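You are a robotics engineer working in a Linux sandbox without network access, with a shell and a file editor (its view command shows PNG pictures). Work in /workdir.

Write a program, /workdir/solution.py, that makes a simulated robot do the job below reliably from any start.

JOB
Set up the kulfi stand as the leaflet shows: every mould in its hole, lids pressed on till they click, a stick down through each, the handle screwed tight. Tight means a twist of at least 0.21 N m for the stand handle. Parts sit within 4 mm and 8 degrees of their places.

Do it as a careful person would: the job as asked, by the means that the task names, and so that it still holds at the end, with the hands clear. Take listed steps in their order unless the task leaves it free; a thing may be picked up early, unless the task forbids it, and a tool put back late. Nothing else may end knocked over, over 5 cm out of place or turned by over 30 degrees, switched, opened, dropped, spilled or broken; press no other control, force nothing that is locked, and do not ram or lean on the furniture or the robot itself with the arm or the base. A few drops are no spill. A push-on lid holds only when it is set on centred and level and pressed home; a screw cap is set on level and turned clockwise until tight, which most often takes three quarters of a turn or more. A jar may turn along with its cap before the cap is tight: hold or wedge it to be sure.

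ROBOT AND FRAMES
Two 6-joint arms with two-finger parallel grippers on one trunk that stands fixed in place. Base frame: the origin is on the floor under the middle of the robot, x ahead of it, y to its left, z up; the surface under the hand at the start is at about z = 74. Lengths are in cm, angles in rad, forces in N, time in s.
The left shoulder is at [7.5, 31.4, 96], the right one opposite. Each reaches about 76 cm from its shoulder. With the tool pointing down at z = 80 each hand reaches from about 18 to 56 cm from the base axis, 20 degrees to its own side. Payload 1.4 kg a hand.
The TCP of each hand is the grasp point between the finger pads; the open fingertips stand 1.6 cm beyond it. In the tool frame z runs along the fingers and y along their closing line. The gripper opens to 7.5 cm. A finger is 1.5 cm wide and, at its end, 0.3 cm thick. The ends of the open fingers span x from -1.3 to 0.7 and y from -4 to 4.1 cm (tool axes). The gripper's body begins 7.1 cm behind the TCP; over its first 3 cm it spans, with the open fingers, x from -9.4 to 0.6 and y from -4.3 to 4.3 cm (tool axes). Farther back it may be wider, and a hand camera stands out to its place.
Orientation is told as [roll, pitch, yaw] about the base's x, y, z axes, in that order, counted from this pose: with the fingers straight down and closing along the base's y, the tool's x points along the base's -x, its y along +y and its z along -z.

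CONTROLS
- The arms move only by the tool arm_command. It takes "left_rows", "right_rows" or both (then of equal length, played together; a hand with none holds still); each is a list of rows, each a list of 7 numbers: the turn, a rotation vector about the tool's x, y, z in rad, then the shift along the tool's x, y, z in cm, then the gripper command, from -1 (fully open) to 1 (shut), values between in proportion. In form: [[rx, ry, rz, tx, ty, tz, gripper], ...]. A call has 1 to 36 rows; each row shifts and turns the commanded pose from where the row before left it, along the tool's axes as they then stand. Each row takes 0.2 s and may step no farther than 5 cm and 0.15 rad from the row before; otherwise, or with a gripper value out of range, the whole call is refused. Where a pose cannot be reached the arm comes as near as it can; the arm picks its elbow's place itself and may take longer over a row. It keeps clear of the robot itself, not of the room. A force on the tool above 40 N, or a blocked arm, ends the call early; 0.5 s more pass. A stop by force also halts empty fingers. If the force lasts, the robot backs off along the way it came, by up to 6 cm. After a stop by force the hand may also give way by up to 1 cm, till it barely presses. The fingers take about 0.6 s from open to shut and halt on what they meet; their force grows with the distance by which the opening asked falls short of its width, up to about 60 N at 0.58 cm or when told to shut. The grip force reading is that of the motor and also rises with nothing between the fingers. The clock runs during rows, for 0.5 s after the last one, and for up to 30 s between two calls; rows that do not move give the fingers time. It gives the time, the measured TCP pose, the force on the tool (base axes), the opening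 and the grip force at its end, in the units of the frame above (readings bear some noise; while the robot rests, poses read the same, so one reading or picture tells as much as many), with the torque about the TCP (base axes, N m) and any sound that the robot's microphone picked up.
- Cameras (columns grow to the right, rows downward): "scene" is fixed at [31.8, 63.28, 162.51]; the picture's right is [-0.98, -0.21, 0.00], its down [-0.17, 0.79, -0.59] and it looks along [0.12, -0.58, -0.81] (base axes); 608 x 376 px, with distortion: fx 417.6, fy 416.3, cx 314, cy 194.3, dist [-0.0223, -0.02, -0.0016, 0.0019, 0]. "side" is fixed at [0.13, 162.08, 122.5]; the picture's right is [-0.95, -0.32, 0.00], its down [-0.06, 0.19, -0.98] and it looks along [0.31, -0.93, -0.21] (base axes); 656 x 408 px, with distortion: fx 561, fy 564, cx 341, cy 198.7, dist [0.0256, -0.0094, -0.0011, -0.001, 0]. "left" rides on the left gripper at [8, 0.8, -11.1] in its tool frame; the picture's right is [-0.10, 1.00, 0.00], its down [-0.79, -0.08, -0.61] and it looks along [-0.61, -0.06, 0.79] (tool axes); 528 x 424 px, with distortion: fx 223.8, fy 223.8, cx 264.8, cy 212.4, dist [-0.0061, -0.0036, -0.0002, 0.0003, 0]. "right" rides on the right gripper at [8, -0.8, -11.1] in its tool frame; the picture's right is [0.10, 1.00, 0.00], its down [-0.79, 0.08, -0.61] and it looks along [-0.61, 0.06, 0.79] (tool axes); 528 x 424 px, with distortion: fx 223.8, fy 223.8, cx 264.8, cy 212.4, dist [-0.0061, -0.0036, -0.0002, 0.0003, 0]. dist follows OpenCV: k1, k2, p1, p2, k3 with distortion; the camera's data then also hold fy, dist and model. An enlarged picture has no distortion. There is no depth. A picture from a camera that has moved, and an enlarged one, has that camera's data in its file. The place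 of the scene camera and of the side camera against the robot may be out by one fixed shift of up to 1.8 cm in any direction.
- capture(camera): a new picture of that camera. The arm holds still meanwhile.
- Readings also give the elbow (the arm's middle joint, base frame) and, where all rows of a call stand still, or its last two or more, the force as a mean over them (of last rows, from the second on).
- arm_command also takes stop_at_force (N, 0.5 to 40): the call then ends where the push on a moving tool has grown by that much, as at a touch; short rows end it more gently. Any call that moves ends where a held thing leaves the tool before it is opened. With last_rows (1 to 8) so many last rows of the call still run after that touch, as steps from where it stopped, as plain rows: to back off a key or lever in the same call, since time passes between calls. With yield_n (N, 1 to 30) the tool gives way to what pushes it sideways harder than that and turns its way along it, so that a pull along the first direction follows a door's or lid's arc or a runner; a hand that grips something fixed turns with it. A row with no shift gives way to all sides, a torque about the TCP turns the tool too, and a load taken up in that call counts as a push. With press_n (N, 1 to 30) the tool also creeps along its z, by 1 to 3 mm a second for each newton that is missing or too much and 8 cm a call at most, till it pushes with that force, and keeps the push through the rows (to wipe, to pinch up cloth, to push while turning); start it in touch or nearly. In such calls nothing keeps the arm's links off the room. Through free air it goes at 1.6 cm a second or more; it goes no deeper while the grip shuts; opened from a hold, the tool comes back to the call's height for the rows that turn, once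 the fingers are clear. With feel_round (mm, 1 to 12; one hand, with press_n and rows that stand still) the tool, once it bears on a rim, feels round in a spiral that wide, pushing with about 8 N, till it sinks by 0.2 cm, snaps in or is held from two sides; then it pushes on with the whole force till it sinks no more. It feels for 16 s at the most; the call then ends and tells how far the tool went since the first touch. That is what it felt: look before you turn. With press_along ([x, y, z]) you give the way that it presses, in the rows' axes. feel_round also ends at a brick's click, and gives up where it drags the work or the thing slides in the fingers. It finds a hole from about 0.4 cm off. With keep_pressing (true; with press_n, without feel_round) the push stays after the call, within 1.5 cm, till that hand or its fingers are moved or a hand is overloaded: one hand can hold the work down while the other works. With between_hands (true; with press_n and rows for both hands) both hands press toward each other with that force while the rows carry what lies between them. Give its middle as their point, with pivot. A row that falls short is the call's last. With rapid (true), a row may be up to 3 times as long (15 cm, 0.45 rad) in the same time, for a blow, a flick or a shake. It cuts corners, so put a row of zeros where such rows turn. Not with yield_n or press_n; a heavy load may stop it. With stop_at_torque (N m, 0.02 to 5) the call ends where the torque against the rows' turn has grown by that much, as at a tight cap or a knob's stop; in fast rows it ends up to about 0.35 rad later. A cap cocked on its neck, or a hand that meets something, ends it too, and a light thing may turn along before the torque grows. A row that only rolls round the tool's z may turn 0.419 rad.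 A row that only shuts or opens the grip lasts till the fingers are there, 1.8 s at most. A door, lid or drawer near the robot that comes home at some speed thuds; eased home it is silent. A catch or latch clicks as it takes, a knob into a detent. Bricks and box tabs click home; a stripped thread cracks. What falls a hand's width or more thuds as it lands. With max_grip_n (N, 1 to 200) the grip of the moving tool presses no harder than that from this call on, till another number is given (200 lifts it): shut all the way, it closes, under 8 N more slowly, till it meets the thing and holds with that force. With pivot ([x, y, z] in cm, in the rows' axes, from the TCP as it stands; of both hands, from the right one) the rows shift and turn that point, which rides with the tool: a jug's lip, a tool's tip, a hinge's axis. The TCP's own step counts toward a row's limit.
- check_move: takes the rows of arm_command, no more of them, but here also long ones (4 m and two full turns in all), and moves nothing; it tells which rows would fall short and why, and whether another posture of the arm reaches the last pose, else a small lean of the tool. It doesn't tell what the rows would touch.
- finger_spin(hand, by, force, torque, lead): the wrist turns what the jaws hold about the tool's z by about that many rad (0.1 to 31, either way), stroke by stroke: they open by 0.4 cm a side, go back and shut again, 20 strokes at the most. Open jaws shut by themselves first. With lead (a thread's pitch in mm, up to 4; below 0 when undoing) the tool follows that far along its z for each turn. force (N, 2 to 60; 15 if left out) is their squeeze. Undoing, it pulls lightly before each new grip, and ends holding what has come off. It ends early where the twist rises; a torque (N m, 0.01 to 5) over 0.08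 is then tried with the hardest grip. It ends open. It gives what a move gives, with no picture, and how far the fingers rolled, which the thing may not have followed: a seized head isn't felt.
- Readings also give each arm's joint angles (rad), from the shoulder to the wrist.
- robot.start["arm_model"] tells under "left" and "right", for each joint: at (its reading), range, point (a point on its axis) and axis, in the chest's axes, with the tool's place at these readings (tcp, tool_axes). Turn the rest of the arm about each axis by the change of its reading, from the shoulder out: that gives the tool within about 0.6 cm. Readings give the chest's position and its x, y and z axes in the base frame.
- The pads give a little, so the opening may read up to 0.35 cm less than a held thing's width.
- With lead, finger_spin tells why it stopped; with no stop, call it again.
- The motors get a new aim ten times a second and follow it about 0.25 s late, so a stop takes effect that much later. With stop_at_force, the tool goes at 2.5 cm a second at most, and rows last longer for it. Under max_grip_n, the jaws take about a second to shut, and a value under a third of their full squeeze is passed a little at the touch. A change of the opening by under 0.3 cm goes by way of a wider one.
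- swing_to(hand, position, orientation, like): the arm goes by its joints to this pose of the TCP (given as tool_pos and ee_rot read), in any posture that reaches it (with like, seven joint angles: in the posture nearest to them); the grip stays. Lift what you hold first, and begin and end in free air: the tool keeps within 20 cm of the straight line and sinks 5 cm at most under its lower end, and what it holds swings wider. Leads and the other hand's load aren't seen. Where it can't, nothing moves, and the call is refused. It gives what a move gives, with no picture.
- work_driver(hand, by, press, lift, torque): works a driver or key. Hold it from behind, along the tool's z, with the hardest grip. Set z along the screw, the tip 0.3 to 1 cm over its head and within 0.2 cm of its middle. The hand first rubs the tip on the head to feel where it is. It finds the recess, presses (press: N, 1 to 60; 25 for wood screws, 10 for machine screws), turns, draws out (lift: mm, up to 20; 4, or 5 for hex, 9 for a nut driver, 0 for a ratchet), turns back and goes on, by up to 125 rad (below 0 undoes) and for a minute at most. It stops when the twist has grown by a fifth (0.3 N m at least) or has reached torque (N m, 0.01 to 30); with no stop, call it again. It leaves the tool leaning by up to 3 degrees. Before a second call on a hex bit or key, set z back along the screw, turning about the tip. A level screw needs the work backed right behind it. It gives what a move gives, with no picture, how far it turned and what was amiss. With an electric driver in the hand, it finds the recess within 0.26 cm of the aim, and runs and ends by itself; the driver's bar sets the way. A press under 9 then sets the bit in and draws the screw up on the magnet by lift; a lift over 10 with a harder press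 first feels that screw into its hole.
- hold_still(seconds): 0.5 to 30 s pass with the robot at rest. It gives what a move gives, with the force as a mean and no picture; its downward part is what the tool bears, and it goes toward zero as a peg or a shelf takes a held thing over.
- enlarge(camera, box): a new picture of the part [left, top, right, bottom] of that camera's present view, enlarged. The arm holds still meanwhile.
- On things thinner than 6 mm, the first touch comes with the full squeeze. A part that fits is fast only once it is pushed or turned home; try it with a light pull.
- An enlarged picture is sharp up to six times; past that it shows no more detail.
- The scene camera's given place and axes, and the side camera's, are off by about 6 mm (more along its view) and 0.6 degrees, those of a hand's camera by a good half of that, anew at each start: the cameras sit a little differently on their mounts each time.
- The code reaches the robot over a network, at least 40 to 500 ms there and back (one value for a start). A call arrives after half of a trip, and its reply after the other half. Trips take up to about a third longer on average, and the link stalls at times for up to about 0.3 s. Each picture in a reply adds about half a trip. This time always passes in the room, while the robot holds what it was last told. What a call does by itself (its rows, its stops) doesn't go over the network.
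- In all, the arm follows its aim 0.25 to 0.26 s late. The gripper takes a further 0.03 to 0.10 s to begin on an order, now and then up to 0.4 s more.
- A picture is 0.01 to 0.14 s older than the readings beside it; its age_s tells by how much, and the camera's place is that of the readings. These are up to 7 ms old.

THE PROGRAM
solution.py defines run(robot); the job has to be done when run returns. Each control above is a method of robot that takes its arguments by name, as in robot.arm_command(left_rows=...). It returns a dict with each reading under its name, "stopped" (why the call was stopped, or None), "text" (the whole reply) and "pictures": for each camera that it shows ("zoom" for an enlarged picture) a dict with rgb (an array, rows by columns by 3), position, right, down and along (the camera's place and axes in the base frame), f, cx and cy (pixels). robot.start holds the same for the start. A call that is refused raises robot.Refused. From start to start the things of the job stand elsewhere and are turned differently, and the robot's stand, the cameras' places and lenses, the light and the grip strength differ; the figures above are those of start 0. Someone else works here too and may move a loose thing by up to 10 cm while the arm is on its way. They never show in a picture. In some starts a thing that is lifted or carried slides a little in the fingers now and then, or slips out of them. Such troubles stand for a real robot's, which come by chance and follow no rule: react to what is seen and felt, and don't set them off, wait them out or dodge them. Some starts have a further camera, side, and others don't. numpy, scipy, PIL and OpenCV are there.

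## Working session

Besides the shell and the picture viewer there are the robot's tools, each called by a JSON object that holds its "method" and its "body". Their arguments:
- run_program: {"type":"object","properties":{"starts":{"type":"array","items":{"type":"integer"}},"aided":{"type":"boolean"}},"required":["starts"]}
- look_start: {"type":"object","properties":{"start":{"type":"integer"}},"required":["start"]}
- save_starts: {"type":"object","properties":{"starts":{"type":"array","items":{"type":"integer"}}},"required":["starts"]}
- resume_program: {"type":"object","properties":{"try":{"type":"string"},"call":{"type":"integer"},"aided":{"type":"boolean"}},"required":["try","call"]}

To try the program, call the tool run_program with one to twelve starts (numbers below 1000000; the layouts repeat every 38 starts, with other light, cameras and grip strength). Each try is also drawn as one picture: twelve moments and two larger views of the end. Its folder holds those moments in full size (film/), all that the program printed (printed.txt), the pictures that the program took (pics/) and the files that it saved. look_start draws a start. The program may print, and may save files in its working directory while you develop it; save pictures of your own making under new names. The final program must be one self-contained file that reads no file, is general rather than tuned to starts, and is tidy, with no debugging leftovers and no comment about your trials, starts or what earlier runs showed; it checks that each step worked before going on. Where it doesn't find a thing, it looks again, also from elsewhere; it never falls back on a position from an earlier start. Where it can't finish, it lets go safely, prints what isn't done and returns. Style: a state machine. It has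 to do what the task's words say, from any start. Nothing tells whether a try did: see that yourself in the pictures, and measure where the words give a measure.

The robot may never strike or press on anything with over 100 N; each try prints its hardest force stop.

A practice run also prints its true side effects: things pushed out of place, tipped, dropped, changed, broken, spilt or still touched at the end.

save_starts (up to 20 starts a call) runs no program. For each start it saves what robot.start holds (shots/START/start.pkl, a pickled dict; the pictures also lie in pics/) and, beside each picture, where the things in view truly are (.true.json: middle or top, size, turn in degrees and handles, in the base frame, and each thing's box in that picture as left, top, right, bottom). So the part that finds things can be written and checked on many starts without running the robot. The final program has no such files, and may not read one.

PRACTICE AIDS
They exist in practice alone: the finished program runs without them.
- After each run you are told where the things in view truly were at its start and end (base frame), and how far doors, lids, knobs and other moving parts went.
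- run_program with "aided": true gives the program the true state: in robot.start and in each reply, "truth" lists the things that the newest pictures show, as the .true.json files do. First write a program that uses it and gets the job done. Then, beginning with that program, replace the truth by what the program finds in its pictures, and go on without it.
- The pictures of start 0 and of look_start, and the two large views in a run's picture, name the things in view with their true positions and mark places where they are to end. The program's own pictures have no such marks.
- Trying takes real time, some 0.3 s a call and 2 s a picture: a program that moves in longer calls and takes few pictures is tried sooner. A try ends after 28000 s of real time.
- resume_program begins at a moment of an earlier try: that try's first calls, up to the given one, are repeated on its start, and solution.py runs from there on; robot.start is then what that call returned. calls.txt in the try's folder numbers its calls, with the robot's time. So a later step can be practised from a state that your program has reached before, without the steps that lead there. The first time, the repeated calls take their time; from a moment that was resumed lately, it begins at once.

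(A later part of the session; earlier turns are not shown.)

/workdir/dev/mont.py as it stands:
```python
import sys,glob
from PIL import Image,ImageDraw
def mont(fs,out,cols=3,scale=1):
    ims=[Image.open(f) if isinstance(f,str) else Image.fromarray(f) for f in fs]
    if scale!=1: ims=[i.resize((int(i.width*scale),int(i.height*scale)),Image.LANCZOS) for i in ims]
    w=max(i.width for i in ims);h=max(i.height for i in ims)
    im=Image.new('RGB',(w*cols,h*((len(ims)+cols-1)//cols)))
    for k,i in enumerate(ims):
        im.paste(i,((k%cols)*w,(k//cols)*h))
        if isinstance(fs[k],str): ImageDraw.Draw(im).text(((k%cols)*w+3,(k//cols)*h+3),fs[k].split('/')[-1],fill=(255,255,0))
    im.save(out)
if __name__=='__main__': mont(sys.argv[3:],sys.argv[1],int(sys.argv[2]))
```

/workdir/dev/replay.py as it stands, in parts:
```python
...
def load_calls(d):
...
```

```bash
cd /workdir/runs/015_start12; ls film; python ../../dev/mont.py ../../pics/a.png 2 ov/0213.jpg ov/0205.jpg $(ls film/*.png | sed -n '1,2p'); cd ../../dev; python - <<'E'
import sys; sys.path.insert(0,'/workdir/dev')
from replay import *
C=load_calls('/workdir/runs/015_start12')
for n in range(0,13):
    name,k,r=C[n]
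    if 'right_tool_pos' in r: print(202+n,name,len(k.get('right_rows',[])),r['time'],r['right_tool_pos'],r['right_ee_rot'],r['right_contact_force'],[ (t['name'][6:9],t['centre']) for t in r.get('truth',[])[:3]])
E
```

```text
00_30s.png
01_48s.png
02_73s.png
03_90s.png
04_111s.png
05_134s.png
06_169s.png
07_200s.png
08_243s.png
09_285s.png
10_355s.png
11_404s.png
202 start 0 273.5 [31.73, -16.9, 97.76] [-0.094, -0.731, 1.382] [-0.5, 0.3, -0.4] [('sta', [40.1, 3.9, 78.1]), (' pl', [37.9, 5.1, 81.0]), ('mou', [45.3, 2.3, 76.4])]
203 arm_command 12 276.5 [34.36, -27.06, 81.07] [-0.012, -0.402, 0.182] [0.4, 0.4, 0.2] [('sta', [40.1, 3.9, 78.1]), (' pl', [37.9, 5.1, 81.0]), ('mou', [45.3, 2.3, 76.4])]
204 arm_command 1 277.3 [34.36, -27.06, 81.07] [-0.012, -0.402, 0.182] [0.4, -0.8, 0.3] [('sta', [40.1, 3.9, 78.1]), (' pl', [37.9, 5.1, 81.0]), ('mou', [45.3, 2.3, 76.4])]
206 arm_command 7 279.7 [34.41, -27.33, 78.01] [-0.012, -0.405, 0.173] [2.6, 1.9, -1.4] [('sta', [40.1, 3.9, 78.1]), (' pl', [37.9, 5.1, 81.0]), ('mou', [45.3, 2.3, 76.4])]
207 arm_command 2 280.7 [34.32, -27.26, 77.93] [-0.012, -0.405, 0.173] [-0.3, -1.1, 0.4] [('sta', [40.1, 3.9, 78.1]), (' pl', [37.9, 5.1, 81.0]), ('mou', [45.3, 2.3, 76.4])]
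208 arm_command 1 281.5 [34.28, -27.31, 77.61] [-0.012, -0.403, 0.173] [0.1, 0.1, 0.5] [('sta', [40.1, 3.9, 78.1]), (' pl', [37.9, 5.1, 81.0]), ('mou', [45.3, 2.3, 76.4])]
209 arm_command 7 284.1 [34.33, -27.27, 77.62] [-0.014, -0.408, 0.171] [0.1, -0.3, 1.2] [('sta', [40.1, 3.9, 78.1]), (' pl', [37.9, 5.1, 81.0]), ('mou', [45.3, 2.3, 76.4])]
210 arm_command 3 285.2 [34.18, -27.34, 79.24] [-0.012, -0.401, 0.171] [3.9, 2.1, -4.8] [('sta', [40.1, 3.9, 78.1]), (' pl', [37.9, 5.1, 81.0]), ('mou', [45.3, 2.3, 76.4])]
211 arm_command 18 289.5 [42.16, 8.46, 87.41] [-0.007, -0.403, 0.695] [-3.5, -4.4, -1.6] [('sta', [40.1, 10.5, 78.1]), (' pl', [40.8, 14.6, 80.5]), ('mou', [45.3, 9.5, 76.4])]
214 arm_command 4 291.5 [42.31, 8.61, 86.97] [-0.003, -0.405, 0.691] [4.1, 4.8, 1.6] [('sta', [40.1, 10.5, 78.1]), (' pl', [40.9, 15.0, 78.9]), ('mou', [45.3, 9.4, 76.4])]
```

View /workdir/pics/a.png

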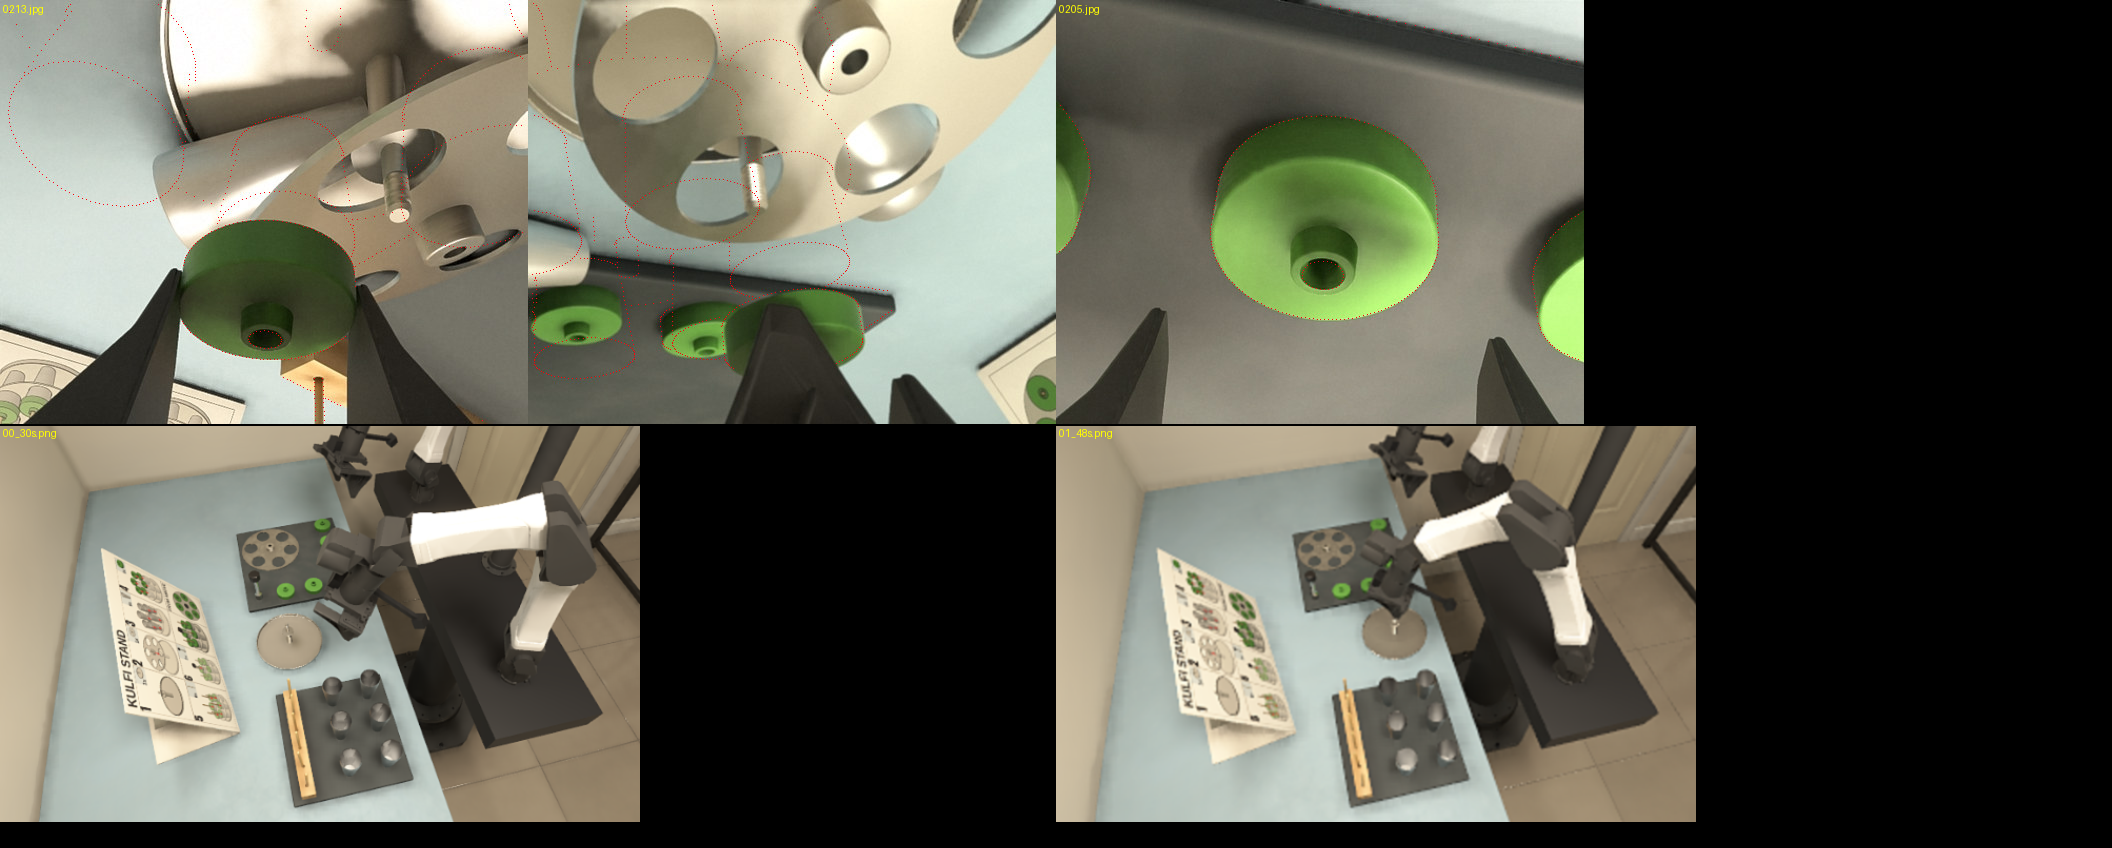

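```bash
cd /workdir && wc -l src/*.py dev/*.py && cat src/a_basics.py src/b_shapes.py src/c_view.py
```

```text
   102 src/a_basics.py
   209 src/b_shapes.py
   131 src/c_view.py
   192 src/d_hand.py
   191 src/e_world.py
   110 src/f_eyes.py
   108 src/g_moves.py
   193 src/h_job.py
    20 dev/ba1.py
    62 dev/base.py
    12 dev/build.py
    60 dev/core.py
    14 dev/drive.py
    20 dev/e1.py
    20 dev/e2.py
    13 dev/e3.py
    14 dev/e4.py
    14 dev/e5.py
    26 dev/e6.py
     8 dev/e7.py
    28 dev/e8.py
    20 dev/errfit.py
    40 dev/fing.py
    24 dev/fric.py
    14 dev/fric2.py
    10 dev/fric3.py
   141 dev/geo.py
    55 dev/harness.py
    12 dev/mont.py
    34 dev/replay.py
     0 dev/restate.py
     8 dev/showlog.py
    18 dev/t1.py
    18 dev/t2.py
    19 dev/t3.py
    18 dev/t4.py
    37 dev/vis.py
  2015 total
"""Sets up the kulfi stand: plate, moulds, lids, sticks, handle.

The outlines of the parts are fitted to the hand cameras' pictures. The same fit
finds how far each arm truly is from its readings. A state machine goes through
the leaflet's steps and checks each before the next. Lengths in cm, angles in rad.
"""
from collections import namedtuple

import cv2
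import numpy as np
from scipy.spatial import ConvexHull
from scipy.spatial.transform import Rotation

UP = np.array([0.0, 0.0, 1.0])
TOOL_DOWN = np.diag([-1.0, 1.0, -1.0])
TABLE = 74.0


class Trouble(Exception):
    """A step did not work out."""


# ---------------------------------------------------------------- geometry

def unit(v):
    return v / np.maximum(np.linalg.norm(v, axis=-1, keepdims=True), 1e-9)


def length(v):
    return float(np.linalg.norm(v))


def flat(v):
    return np.asarray(v, float) * [1, 1, 0]


def at_height(point, z):
    return np.array([point[0], point[1], z])


def heading(angle):
    return np.stack([np.cos(angle), np.sin(angle), 0 * angle], -1)


def bearing(v):
    return float(np.arctan2(v[1], v[0]))


def turn_by(vector):
    return cv2.Rodrigues(np.asarray(vector, float))[0]


def turn_of(matrix):
    return Rotation.from_matrix(matrix).as_rotvec()


def turn_onto(a, b):
    """The shortest turn that takes direction a to direction b."""
    axis = np.cross(a, b)
    return turn_by(unit(axis) * np.arctan2(length(axis), np.dot(a, b)))


def grid(*axes):
    return np.stack(np.meshgrid(*axes, indexing="ij"), -1).reshape(-1, len(axes))


class Pose:
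    def __init__(self, p=(0, 0, 0), R=None):
        self.p = np.array(p, float)
        self.R = np.eye(3) if R is None else np.array(R, float)

    def __matmul__(self, other):
        return Pose(self.p + self.R @ other.p, self.R @ other.R)

    def inverse(self):
        return Pose(-self.R.T @ self.p, self.R.T)

    def carry(self, points):
        return np.asarray(points, float) @ self.R.T + self.p

    def local(self, points):
        return (np.asarray(points, float) - self.p) @ self.R

    def moved(self, shift, turn=(0, 0, 0)):
        return Pose(self.p + shift, turn_by(turn) @ self.R)

    def turned(self, turn, pivot):
        R = turn_by(turn)
        return Pose(pivot + R @ (self.p - pivot), R @ self.R)

    def gap_to(self, other):
        return np.r_[other.p - self.p, turn_of(other.R @ self.R.T)]

    @property
    def axis(self):
        return self.R[:, 2]

    @property
    def tilt(self):
        return float(np.arccos(np.clip(self.R[2, 2], -1, 1)))


# ---------------------------------------------------------------- the parts' shapes

# How an edge looks, in the channels grey, green and warm: inside minus outside.
BRIGHT, DARK, GREEN, WARM, ANY = np.array(
    [[1, 0, 0], [-1, 0, 0], [0, 1, 0], [0, 0, 1], [0, 0, 0]], np.float32)

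TRAY_HEIGHT = 1.2
RIM_RADIUS, COLLAR_TOP, STUD_TOP, DISH_FLOOR = 8.6, 5.2, 8.2, 0.3
PLATE_TOP, HUB_RADIUS, HUB_TOP, HOLE_CIRCLE, HOLE_RADIUS = 0.16, 1.2, 1.6, 6.0, 1.98
MOULD_FOOT, MOULD_RADIUS, MOULD_TOP = 1.35, 2.2, 8.8
LID_RADIUS, LID_DECK, TUBE_RADIUS, LID_TOP = 2.5, 1.2, 0.7, 2.0
STICK_RADIUS, STICK_TOP = 0.275, 13.0
KNOB_RADIUS, KNOB_FOOT, HANDLE_TOP = 1.5, 7.8, 9.6
TRAY_SIZES = {"wide tray": 15.5, "narrow tray": 13.06}
RACK, RACK_AT = (1.52, 12.1, 2.95), (9.55, 0, TRAY_HEIGHT)
HOLES = HOLE_CIRCLE * heading(np.arange(6) * np.pi / 3)
OPEN = 7.5


def spread(span, step, least=3):
    count = int(np.clip(span / step, least, 160))
    return (np.arange(count) + 0.5) / count


class Edge:
    """trace(eye, step) gives points on the edge, its direction and its outward side."""

    def __init__(self, look, weight):
        self.look, self.weight = look, weight


class Ring(Edge):
    def __init__(self, z, radius, look, weight=1.0, half=None, centre=(0, 0, 0)):
        super().__init__(look, weight)
        self.centre, self.radius, self.half = at_height(centre, z), radius, half

    def trace(self, eye, step):
        out = heading(2 * np.pi * spread(2 * np.pi * self.radius, step, 12))
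        points = self.centre + self.radius * out
        facing = np.sum(out * (eye - points), 1)
        keep = {None: facing == facing, "far": facing < 0, "near": facing > 0}[self.half]
        return points[keep], np.cross(UP, out[keep]), out[keep]


class Flanks(Edge):
    def __init__(self, z0, z1, r0, r1, look, weight=1.0):
        super().__init__(look, weight)
        self.z0, self.z1, self.r0, self.slope = z0, z1, r0, (r1 - r0) / (z1 - z0)

    def trace(self, eye, step):
        cosine = (self.r0 + self.slope * (eye[2] - self.z0)) / max(length(eye[:2]), 1e-6)
        if abs(cosine) > 0.95:
            return (np.zeros((0, 3)),) * 3
        span = self.z1 - self.z0
        rise = span * spread(span * length(eye[:2]) / length(eye), step, 2)
        out = heading(bearing(eye) + np.repeat([-1, 1], len(rise)) * np.arccos(cosine))
        rise = np.tile(rise, 2)[:, None]
        return out * (self.r0 + self.slope * rise) + UP * (self.z0 + rise), unit(out * self.slope + UP), out


class Line(Edge):
    def __init__(self, a, b, out, look, weight=1.0, half=None):
        super().__init__(look, weight)
        self.a, self.b, self.out, self.half = np.array(a, float), np.array(b, float), np.array(out, float), half

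    def trace(self, eye, step):
        if self.half and (self.out @ (eye - self.a) > 0) != (self.half == "near"):
            return (np.zeros((0, 3)),) * 3
        points = self.a + spread(length(self.b - self.a), step)[:, None] * (self.b - self.a)
        return points, np.tile(unit(self.b - self.a), (len(points), 1)), np.tile(self.out, (len(points), 1))


def box_edges(hx, hy, height, look, weight, near_weight, centre=(0, 0, 0)):
    edges = []
    for out, reach, width in (((1, 0, 0), hx, hy), ((-1, 0, 0), hx, hy), ((0, 1, 0), hy, hx), ((0, -1, 0), hy, hx)):
        middle, along = np.multiply(out, reach) + centre, np.cross(UP, out) * (width - 0.4)
        edges.append(Line(middle - along + UP * height, middle + along + UP * height, out, look, weight, "far"))
        edges.append(Line(middle - along, middle + along, out, look, near_weight, "near"))
    return edges


def drum(z0, z1, r0, r1=None):
    rim = heading(np.arange(16) * np.pi / 8)
    return np.r_[rim * r0 + UP * z0, rim * (r1 or r0) + UP * z1]


def block(xs, ys, zs):
    return grid(xs, ys, zs).astype(float)


class Shape:
    """Edges to look for, and convex solids that hide what lies behind them."""

    def __init__(self, edges=(), solids=()):
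        self.edges, self.solids = list(edges), list(solids)
        self.faces = [np.unique(ConvexHull(s).equations.round(5), axis=0) for s in self.solids]
        corners = np.concatenate(self.solids) if self.solids else np.zeros((1, 3))
        self.middle, self.top = (corners.min(0) + corners.max(0)) / 2, corners[:, 2].max()
        self.reach = float(np.linalg.norm(corners - self.middle, axis=1).max())


def finger_shape(side):
    """One finger, from the middle of its tip's inner edge, in tool axes."""
    tip = [(0.55, 0, 0), (-0.5, 0, 0), (0.6, 0.25, 0), (-0.5, 0.25, 0)]
    knee = [(0.9, 0, -3.0), (-3.2, 0.1, -3.0), (0.9, 0.68, -3.0), (-3.2, 0.68, -3.0)]
    root = [(1.15, 0.3, -8.2), (-9.4, 0.3, -8.2), (1.15, 2.7, -8.2), (-9.4, 2.7, -8.2)]
    return Shape(solids=[np.array(a + b) * [1, side, 1] for a, b in ((tip, knee), (knee, root))])


def open_jaws_shape():
    outer = [(0.79, 0.154, -0.113), (0.883, 0.63, -3.076), (1.041, 1.888, -6.387)]
    inner = [(0.492, 0.008, 0.0), (-0.492, 0.006, 0.0), (-1.747, 0.002, -1.44), (-4.028, 0.15, -4.031)]
    edges = []
    for side in (-1, 1):
        for corners, out in ((outer, side), (inner, -side)):
            corners = (np.array(corners) + [0, OPEN / 2, 0]) * [1, side, 1]
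            edges += [Line(a, b, (0, out, 0), DARK) for a, b in zip(corners, corners[1:])]
        edges.append(Line((0.58, side * (OPEN / 2 + 0.02), 0), (0.58, side * (OPEN / 2 + 0.1), 0), UP, DARK, 4.0))
    return Shape(edges)


def mould_radius(z):
    return MOULD_FOOT + (MOULD_RADIUS - MOULD_FOOT) * z / MOULD_TOP


def tray_edges(kind):
    return box_edges(TRAY_SIZES[kind], TRAY_SIZES[kind], 1.0, DARK, 0.6, 0.2)


SHAPES = {
    "stand": Shape(
        [Ring(0.9, 8.5, ANY, 0.15, "far"), Ring(0.9, 8.5, ANY, 0.15, "near"),
         Flanks(0.7, 4.6, 0.7, 0.7, ANY), Ring(COLLAR_TOP, 1.5, ANY, 0.5),
         Flanks(COLLAR_TOP + 0.2, STUD_TOP - 0.2, 0.4, 0.4, ANY), Ring(STUD_TOP, 0.36, ANY, 0.5, "far")],
        [drum(0, 4.8, 0.7), drum(4.8, COLLAR_TOP, 1.5), drum(COLLAR_TOP, STUD_TOP, 0.4)]),
    "plate": Shape(
        [Ring(PLATE_TOP, RIM_RADIUS, ANY, 1.0, "far"), Ring(PLATE_TOP / 2, RIM_RADIUS, ANY, 0.5, "near"),
         Ring(HUB_TOP, 0.44, DARK), Flanks(0.3, HUB_TOP - 0.1, HUB_RADIUS, HUB_RADIUS, ANY, 0.5)]
        + [Ring(PLATE_TOP, HOLE_RADIUS, ANY, 1.0, "near", hole) for hole in HOLES]
        + [Ring(PLATE_TOP / 2, HOLE_RADIUS, ANY, 0.5, "far", hole) for hole in HOLES],
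        [drum(0, PLATE_TOP, RIM_RADIUS), drum(PLATE_TOP, HUB_TOP, HUB_RADIUS)]),
    "mould": Shape(
        [Ring(MOULD_TOP, MOULD_RADIUS - 0.02, ANY),
         Flanks(0.3, 8.5, mould_radius(0.3), mould_radius(8.5), ANY), Ring(0.05, MOULD_FOOT, ANY, 0.3, "near")],
        [drum(0, MOULD_TOP, MOULD_FOOT, MOULD_RADIUS)]),
    "lid": Shape(
        [Ring(LID_DECK - 0.03, LID_RADIUS, GREEN, 1.0, "far"), Ring(0, LID_RADIUS, GREEN, 1.0, "near"),
         Flanks(0.1, LID_DECK - 0.1, LID_RADIUS, LID_RADIUS, GREEN), Ring(LID_TOP, 0.45, DARK, 0.5)],
        [drum(0, LID_DECK, LID_RADIUS), drum(LID_DECK, LID_TOP, TUBE_RADIUS)]),
    "stick": Shape(
        [Flanks(0.15, STICK_TOP - 0.15, STICK_RADIUS, STICK_RADIUS, WARM),
         Ring(STICK_TOP, STICK_RADIUS - 0.03, WARM, 1.0, "far"), Ring(0, STICK_RADIUS - 0.03, WARM, 1.0, "near")],
        [drum(0, STICK_TOP, STICK_RADIUS)]),
    "handle": Shape(
        [Flanks(0.1, 1.6, 1.0, 1.0, ANY), Ring(0, 1.0, ANY, 0.5, "near"), Flanks(2.6, KNOB_FOOT, 0.48, 0.48, ANY),
         Flanks(KNOB_FOOT + 0.3, HANDLE_TOP - 0.3, 1.45, 1.45, DARK, 0.7),
         Ring(HANDLE_TOP, 1.4, DARK, 0.7, "far"), Ring(KNOB_FOOT, 1.4, DARK, 0.5, "near")],
        [drum(0, 1.9, 1.0), drum(1.9, KNOB_FOOT, 0.48), drum(KNOB_FOOT, HANDLE_TOP, KNOB_RADIUS)]),
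    "wide tray": Shape(tray_edges("wide tray")),
    "narrow tray": Shape(
        tray_edges("narrow tray")[2:] + box_edges(*RACK, WARM, 0.5, 0.2, RACK_AT),
        [block((-RACK[0], RACK[0]), (-RACK[1], RACK[1]), (0, RACK[2])) + RACK_AT]),
    "finger-": finger_shape(-1),
    "finger+": finger_shape(1),
    "palm": Shape(solids=[block((-9.4, 1.2), (-4.6, 4.6), (-22, -7.9))]),
    "open jaws": open_jaws_shape(),
}


Traits = namedtuple("Traits", "count radius spins")
TRAITS = {
    "wide tray": Traits(1, 0.0, np.radians([-12, -6, 0, 6, 12])),
    "narrow tray": Traits(1, 0.0, np.radians([-12, -6, 0, 6, 12])),
    "stand": Traits(1, RIM_RADIUS, [0.0]),
    "plate": Traits(1, RIM_RADIUS, np.radians(np.arange(0, 60, 10))),
    "mould": Traits(6, MOULD_RADIUS, [0.0]),
    "lid": Traits(6, LID_RADIUS, [0.0]),
    "stick": Traits(6, STICK_RADIUS, [0.0]),
    "handle": Traits(1, KNOB_RADIUS, [0.0]),
}


class Body:
    """A thing whose pose is known; the origin is the middle of its foot."""

    def __init__(self, kind, pose):
        self.kind, self.shape, self.pose = kind, SHAPES[kind], pose
        self.holder = None
        self.in_hand = None
        self.slot = None
        self.support = 0.0
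        self.shown = 0

    @property
    def p(self):
        return self.pose.p

    def point(self, z):
        return self.pose.carry(UP * z)

    def box(self, margin=0.0):
        """Points that enclose it."""
        reach = TRAITS[self.kind].radius + margin
        return self.pose.carry(drum(-margin, self.shape.top + margin, reach))

    def nudge(self, change):
        self.pose = self.pose.moved(change[:3], change[3:])


# ---------------------------------------------------------------- pictures

Marks = namedtuple("Marks", "points uv normal look weight owner")


class View:
    """A picture with its camera."""

    def __init__(self, picture, eye):
        self.eye = eye
        self.rgb = np.ascontiguousarray(picture["rgb"])
        self.size = np.array(self.rgb.shape[1::-1])
        axes = np.array([picture["right"], picture["down"], picture["along"]]).T
        self.pose = Pose(picture["position"], Rotation.from_matrix(axes).as_matrix())
        self.f = np.array([picture["f"], picture.get("fy", picture["f"])])
        self.c = np.array([picture["cx"], picture["cy"]])
        self.dist = np.array(picture.get("dist", np.zeros(5)), float)
        r, g, b = cv2.GaussianBlur(self.rgb.astype(np.float32), (0, 0), 0.6).transpose(2, 0, 1)
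        self.channels = np.dstack([0.3 * r + 0.59 * g + 0.11 * b, 1.5 * g - 0.75 * (r + b), r - b])
        self.slopes = {}

    def pixels(self, points):
        X = self.pose.local(points)
        z = np.maximum(X[..., 2], 0.5)
        x, y = X[..., 0] / z, X[..., 1] / z
        k1, k2, p1, p2, k3 = self.dist
        r2 = np.minimum(x * x + y * y, 3.0)
        g = 1 + r2 * (k1 + r2 * (k2 + r2 * k3))
        return np.stack([x * g + 2 * p1 * x * y + p2 * (r2 + 2 * x * x),
                         y * g + 2 * p2 * x * y + p1 * (r2 + 2 * y * y)], -1) * self.f + self.c

    def inside(self, uv):
        return np.all((uv > 3) & (uv < self.size - 4), -1)

    def per_cm(self, points):
        return self.f[0] / np.maximum(self.pose.local(points)[..., 2], 5.0)

    @staticmethod
    def sample(image, uv):
        spots = uv.reshape(-1, 2).astype(np.float32)
        padded = np.r_[spots, np.zeros((256 - len(spots) % 256, 2), np.float32)].reshape(-1, 256, 2)
        values = cv2.remap(image, padded, None, cv2.INTER_LINEAR, borderMode=cv2.BORDER_REPLICATE)
        return values.reshape(-1, 3)[:len(spots)].reshape(*uv.shape[:-1], 3)

    def hidden(self, points, owner, blockers):
        """Which points lie behind a solid of one of the blockers."""
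        hidden = np.zeros(len(points), bool)
        sight = unit(points - self.pose.p)
        for body in blockers:
            middle = body.pose.carry(body.shape.middle) - self.pose.p
            near = np.flatnonzero(middle @ middle - (sight @ middle) ** 2 < (body.shape.reach + 0.3) ** 2)
            if not len(near):
                continue
            start = body.pose.local(points[near])
            way = body.pose.local(self.pose.p) - start
            own = np.array([owner[i] is body for i in near])
            margin = np.where(own, -0.04, 0.08)[:, None]
            skip = np.where(own, 0.0, 0.3 / np.linalg.norm(way, axis=1))
            for faces in body.shape.faces:
                closing = way @ faces[:, :3].T + 1e-9
                t = (margin - start @ faces[:, :3].T - faces[:, 3]) / closing
                enter = np.maximum(np.where(closing < 0, t, -np.inf).max(1), skip)
                hidden[near] |= enter < np.minimum(np.where(closing > 0, t, np.inf).min(1), 1.0)
        return hidden

    def marks(self, bodies, blockers, spacing=4.0, crop=True):
        """Points on the bodies' edges that this picture should show."""
        rows = []
        for body in bodies:
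            eye = body.pose.local(self.pose.p)
            step = spacing / self.per_cm(body.pose.carry(body.shape.middle))
            for edge in body.shape.edges:
                points, along, out = edge.trace(eye, step)
                count = len(points)
                rows.append((body.pose.carry(points), along @ body.pose.R.T, out @ body.pose.R.T,
                             np.tile(edge.look, (count, 1)), np.full(count, edge.weight), np.full(count, body)))
        points, along, out, look, weight, owner = (np.concatenate(column) for column in zip(*rows))
        uv = self.pixels(points)
        keep = np.flatnonzero((self.inside(uv) | (not crop)) & (self.pose.local(points)[:, 2] > 3))
        keep = keep[~self.hidden(points[keep], owner[keep], blockers)]
        points, uv = points[keep], uv[keep]
        normal = unit(self.pixels(points + 0.01 * along[keep]) - uv)[:, ::-1] * [-1, 1]
        normal *= np.where(np.sum(normal * (self.pixels(points + 0.01 * out[keep]) - uv), 1) < 0, -1, 1)[:, None]
        return Marks(points, uv, normal, look[keep], weight[keep], owner[keep])

    @staticmethod
    def contrast(slope, look):
        """The part of a slope in three channels that counts for an edge of this look."""
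        either = np.sqrt(slope ** 2 @ np.float32([1.0, 0.3, 0.3]))
        return np.where(look.any(-1), np.sum(slope * look, -1), either)

    def offsets(self, marks, reach):
        """How far the nearest fitting edge lies from each mark, in pixels, and how clear it is."""
        span = np.ceil(reach.max()) + 1.5
        steps = np.arange(-span, span + 0.1, 0.5)
        spots = marks.uv[:, None] + steps[:, None] * marks.normal[:, None]
        along = 1.3 * marks.normal[:, None, ::-1] * [-1, 1]
        profile = sum(self.sample(self.channels, spots + k * along) for k in (-1, 0, 1)) / 3
        slope = self.contrast((profile[:, :-4] - profile[:, 4:]) / 2, marks.look[:, None])
        before, here, after, steps = slope[:, :-2], slope[:, 1:-1], slope[:, 2:], steps[3:-3]
        peak = (here >= before) & (here > after) & (here > 1) & (np.abs(steps) <= reach[:, None])
        merit = np.where(peak, np.sqrt(np.abs(here)) * np.exp(-(steps / reach[:, None]) ** 2), 0)
        best = np.arange(len(merit)), merit.argmax(1)
        a, b, c = before[best], here[best], after[best]
        offset = steps[best[1]] + 0.25 * (a - c) / np.minimum(a - 2 * b + c, -1e-3)
        found = merit[best] > 0
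        return np.where(found, offset, 0), np.where(found, np.clip((b - 1) / 4, 0, 1), 0)

    def agreement(self, marks, uv, blur):
        """From -1 to 1: how well the picture at uv has the marks' edges."""
        if blur not in self.slopes:
            smooth = cv2.GaussianBlur(self.channels, (0, 0), blur)
            self.slopes[blur] = [cv2.Sobel(smooth, cv2.CV_32F, *d) * (-blur / 8) for d in ((1, 0), (0, 1))]
        du, dv = (self.sample(slope, uv) for slope in self.slopes[blur])
        nu, nv = marks.normal[:, :1].astype(np.float32), marks.normal[:, 1:].astype(np.float32)
        across = self.contrast(du * nu + dv * nv, marks.look)
        along = self.contrast(dv * nu - du * nv, marks.look) ** 2
        keyed = marks.look.any(-1)
        return (across * np.abs(across) - np.where(keyed, 0, along)) / (across ** 2 + along + np.where(keyed, 20, 4))

    def rate(self, body, shifts, blockers, blur):
        """How well the picture would bear the body out after each of these shifts."""
        marks = self.marks([body], [body], spacing=3 * blur, crop=False)
        if len(marks.uv) < 4:
            return np.zeros(len(shifts))
        rates = np.stack([self.pixels(marks.points + e) - self.pixels(marks.points - e) for e in np.eye(3) / 2])
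        uv = marks.uv + np.tensordot(shifts, rates, 1)
        weight = marks.weight * self.inside(uv) * ~self.hidden(marks.points, marks.owner, blockers)
        return np.sum(weight * self.agreement(marks, uv, blur), 1) / np.maximum(weight.sum(1), 0.6 * marks.weight.sum())
```

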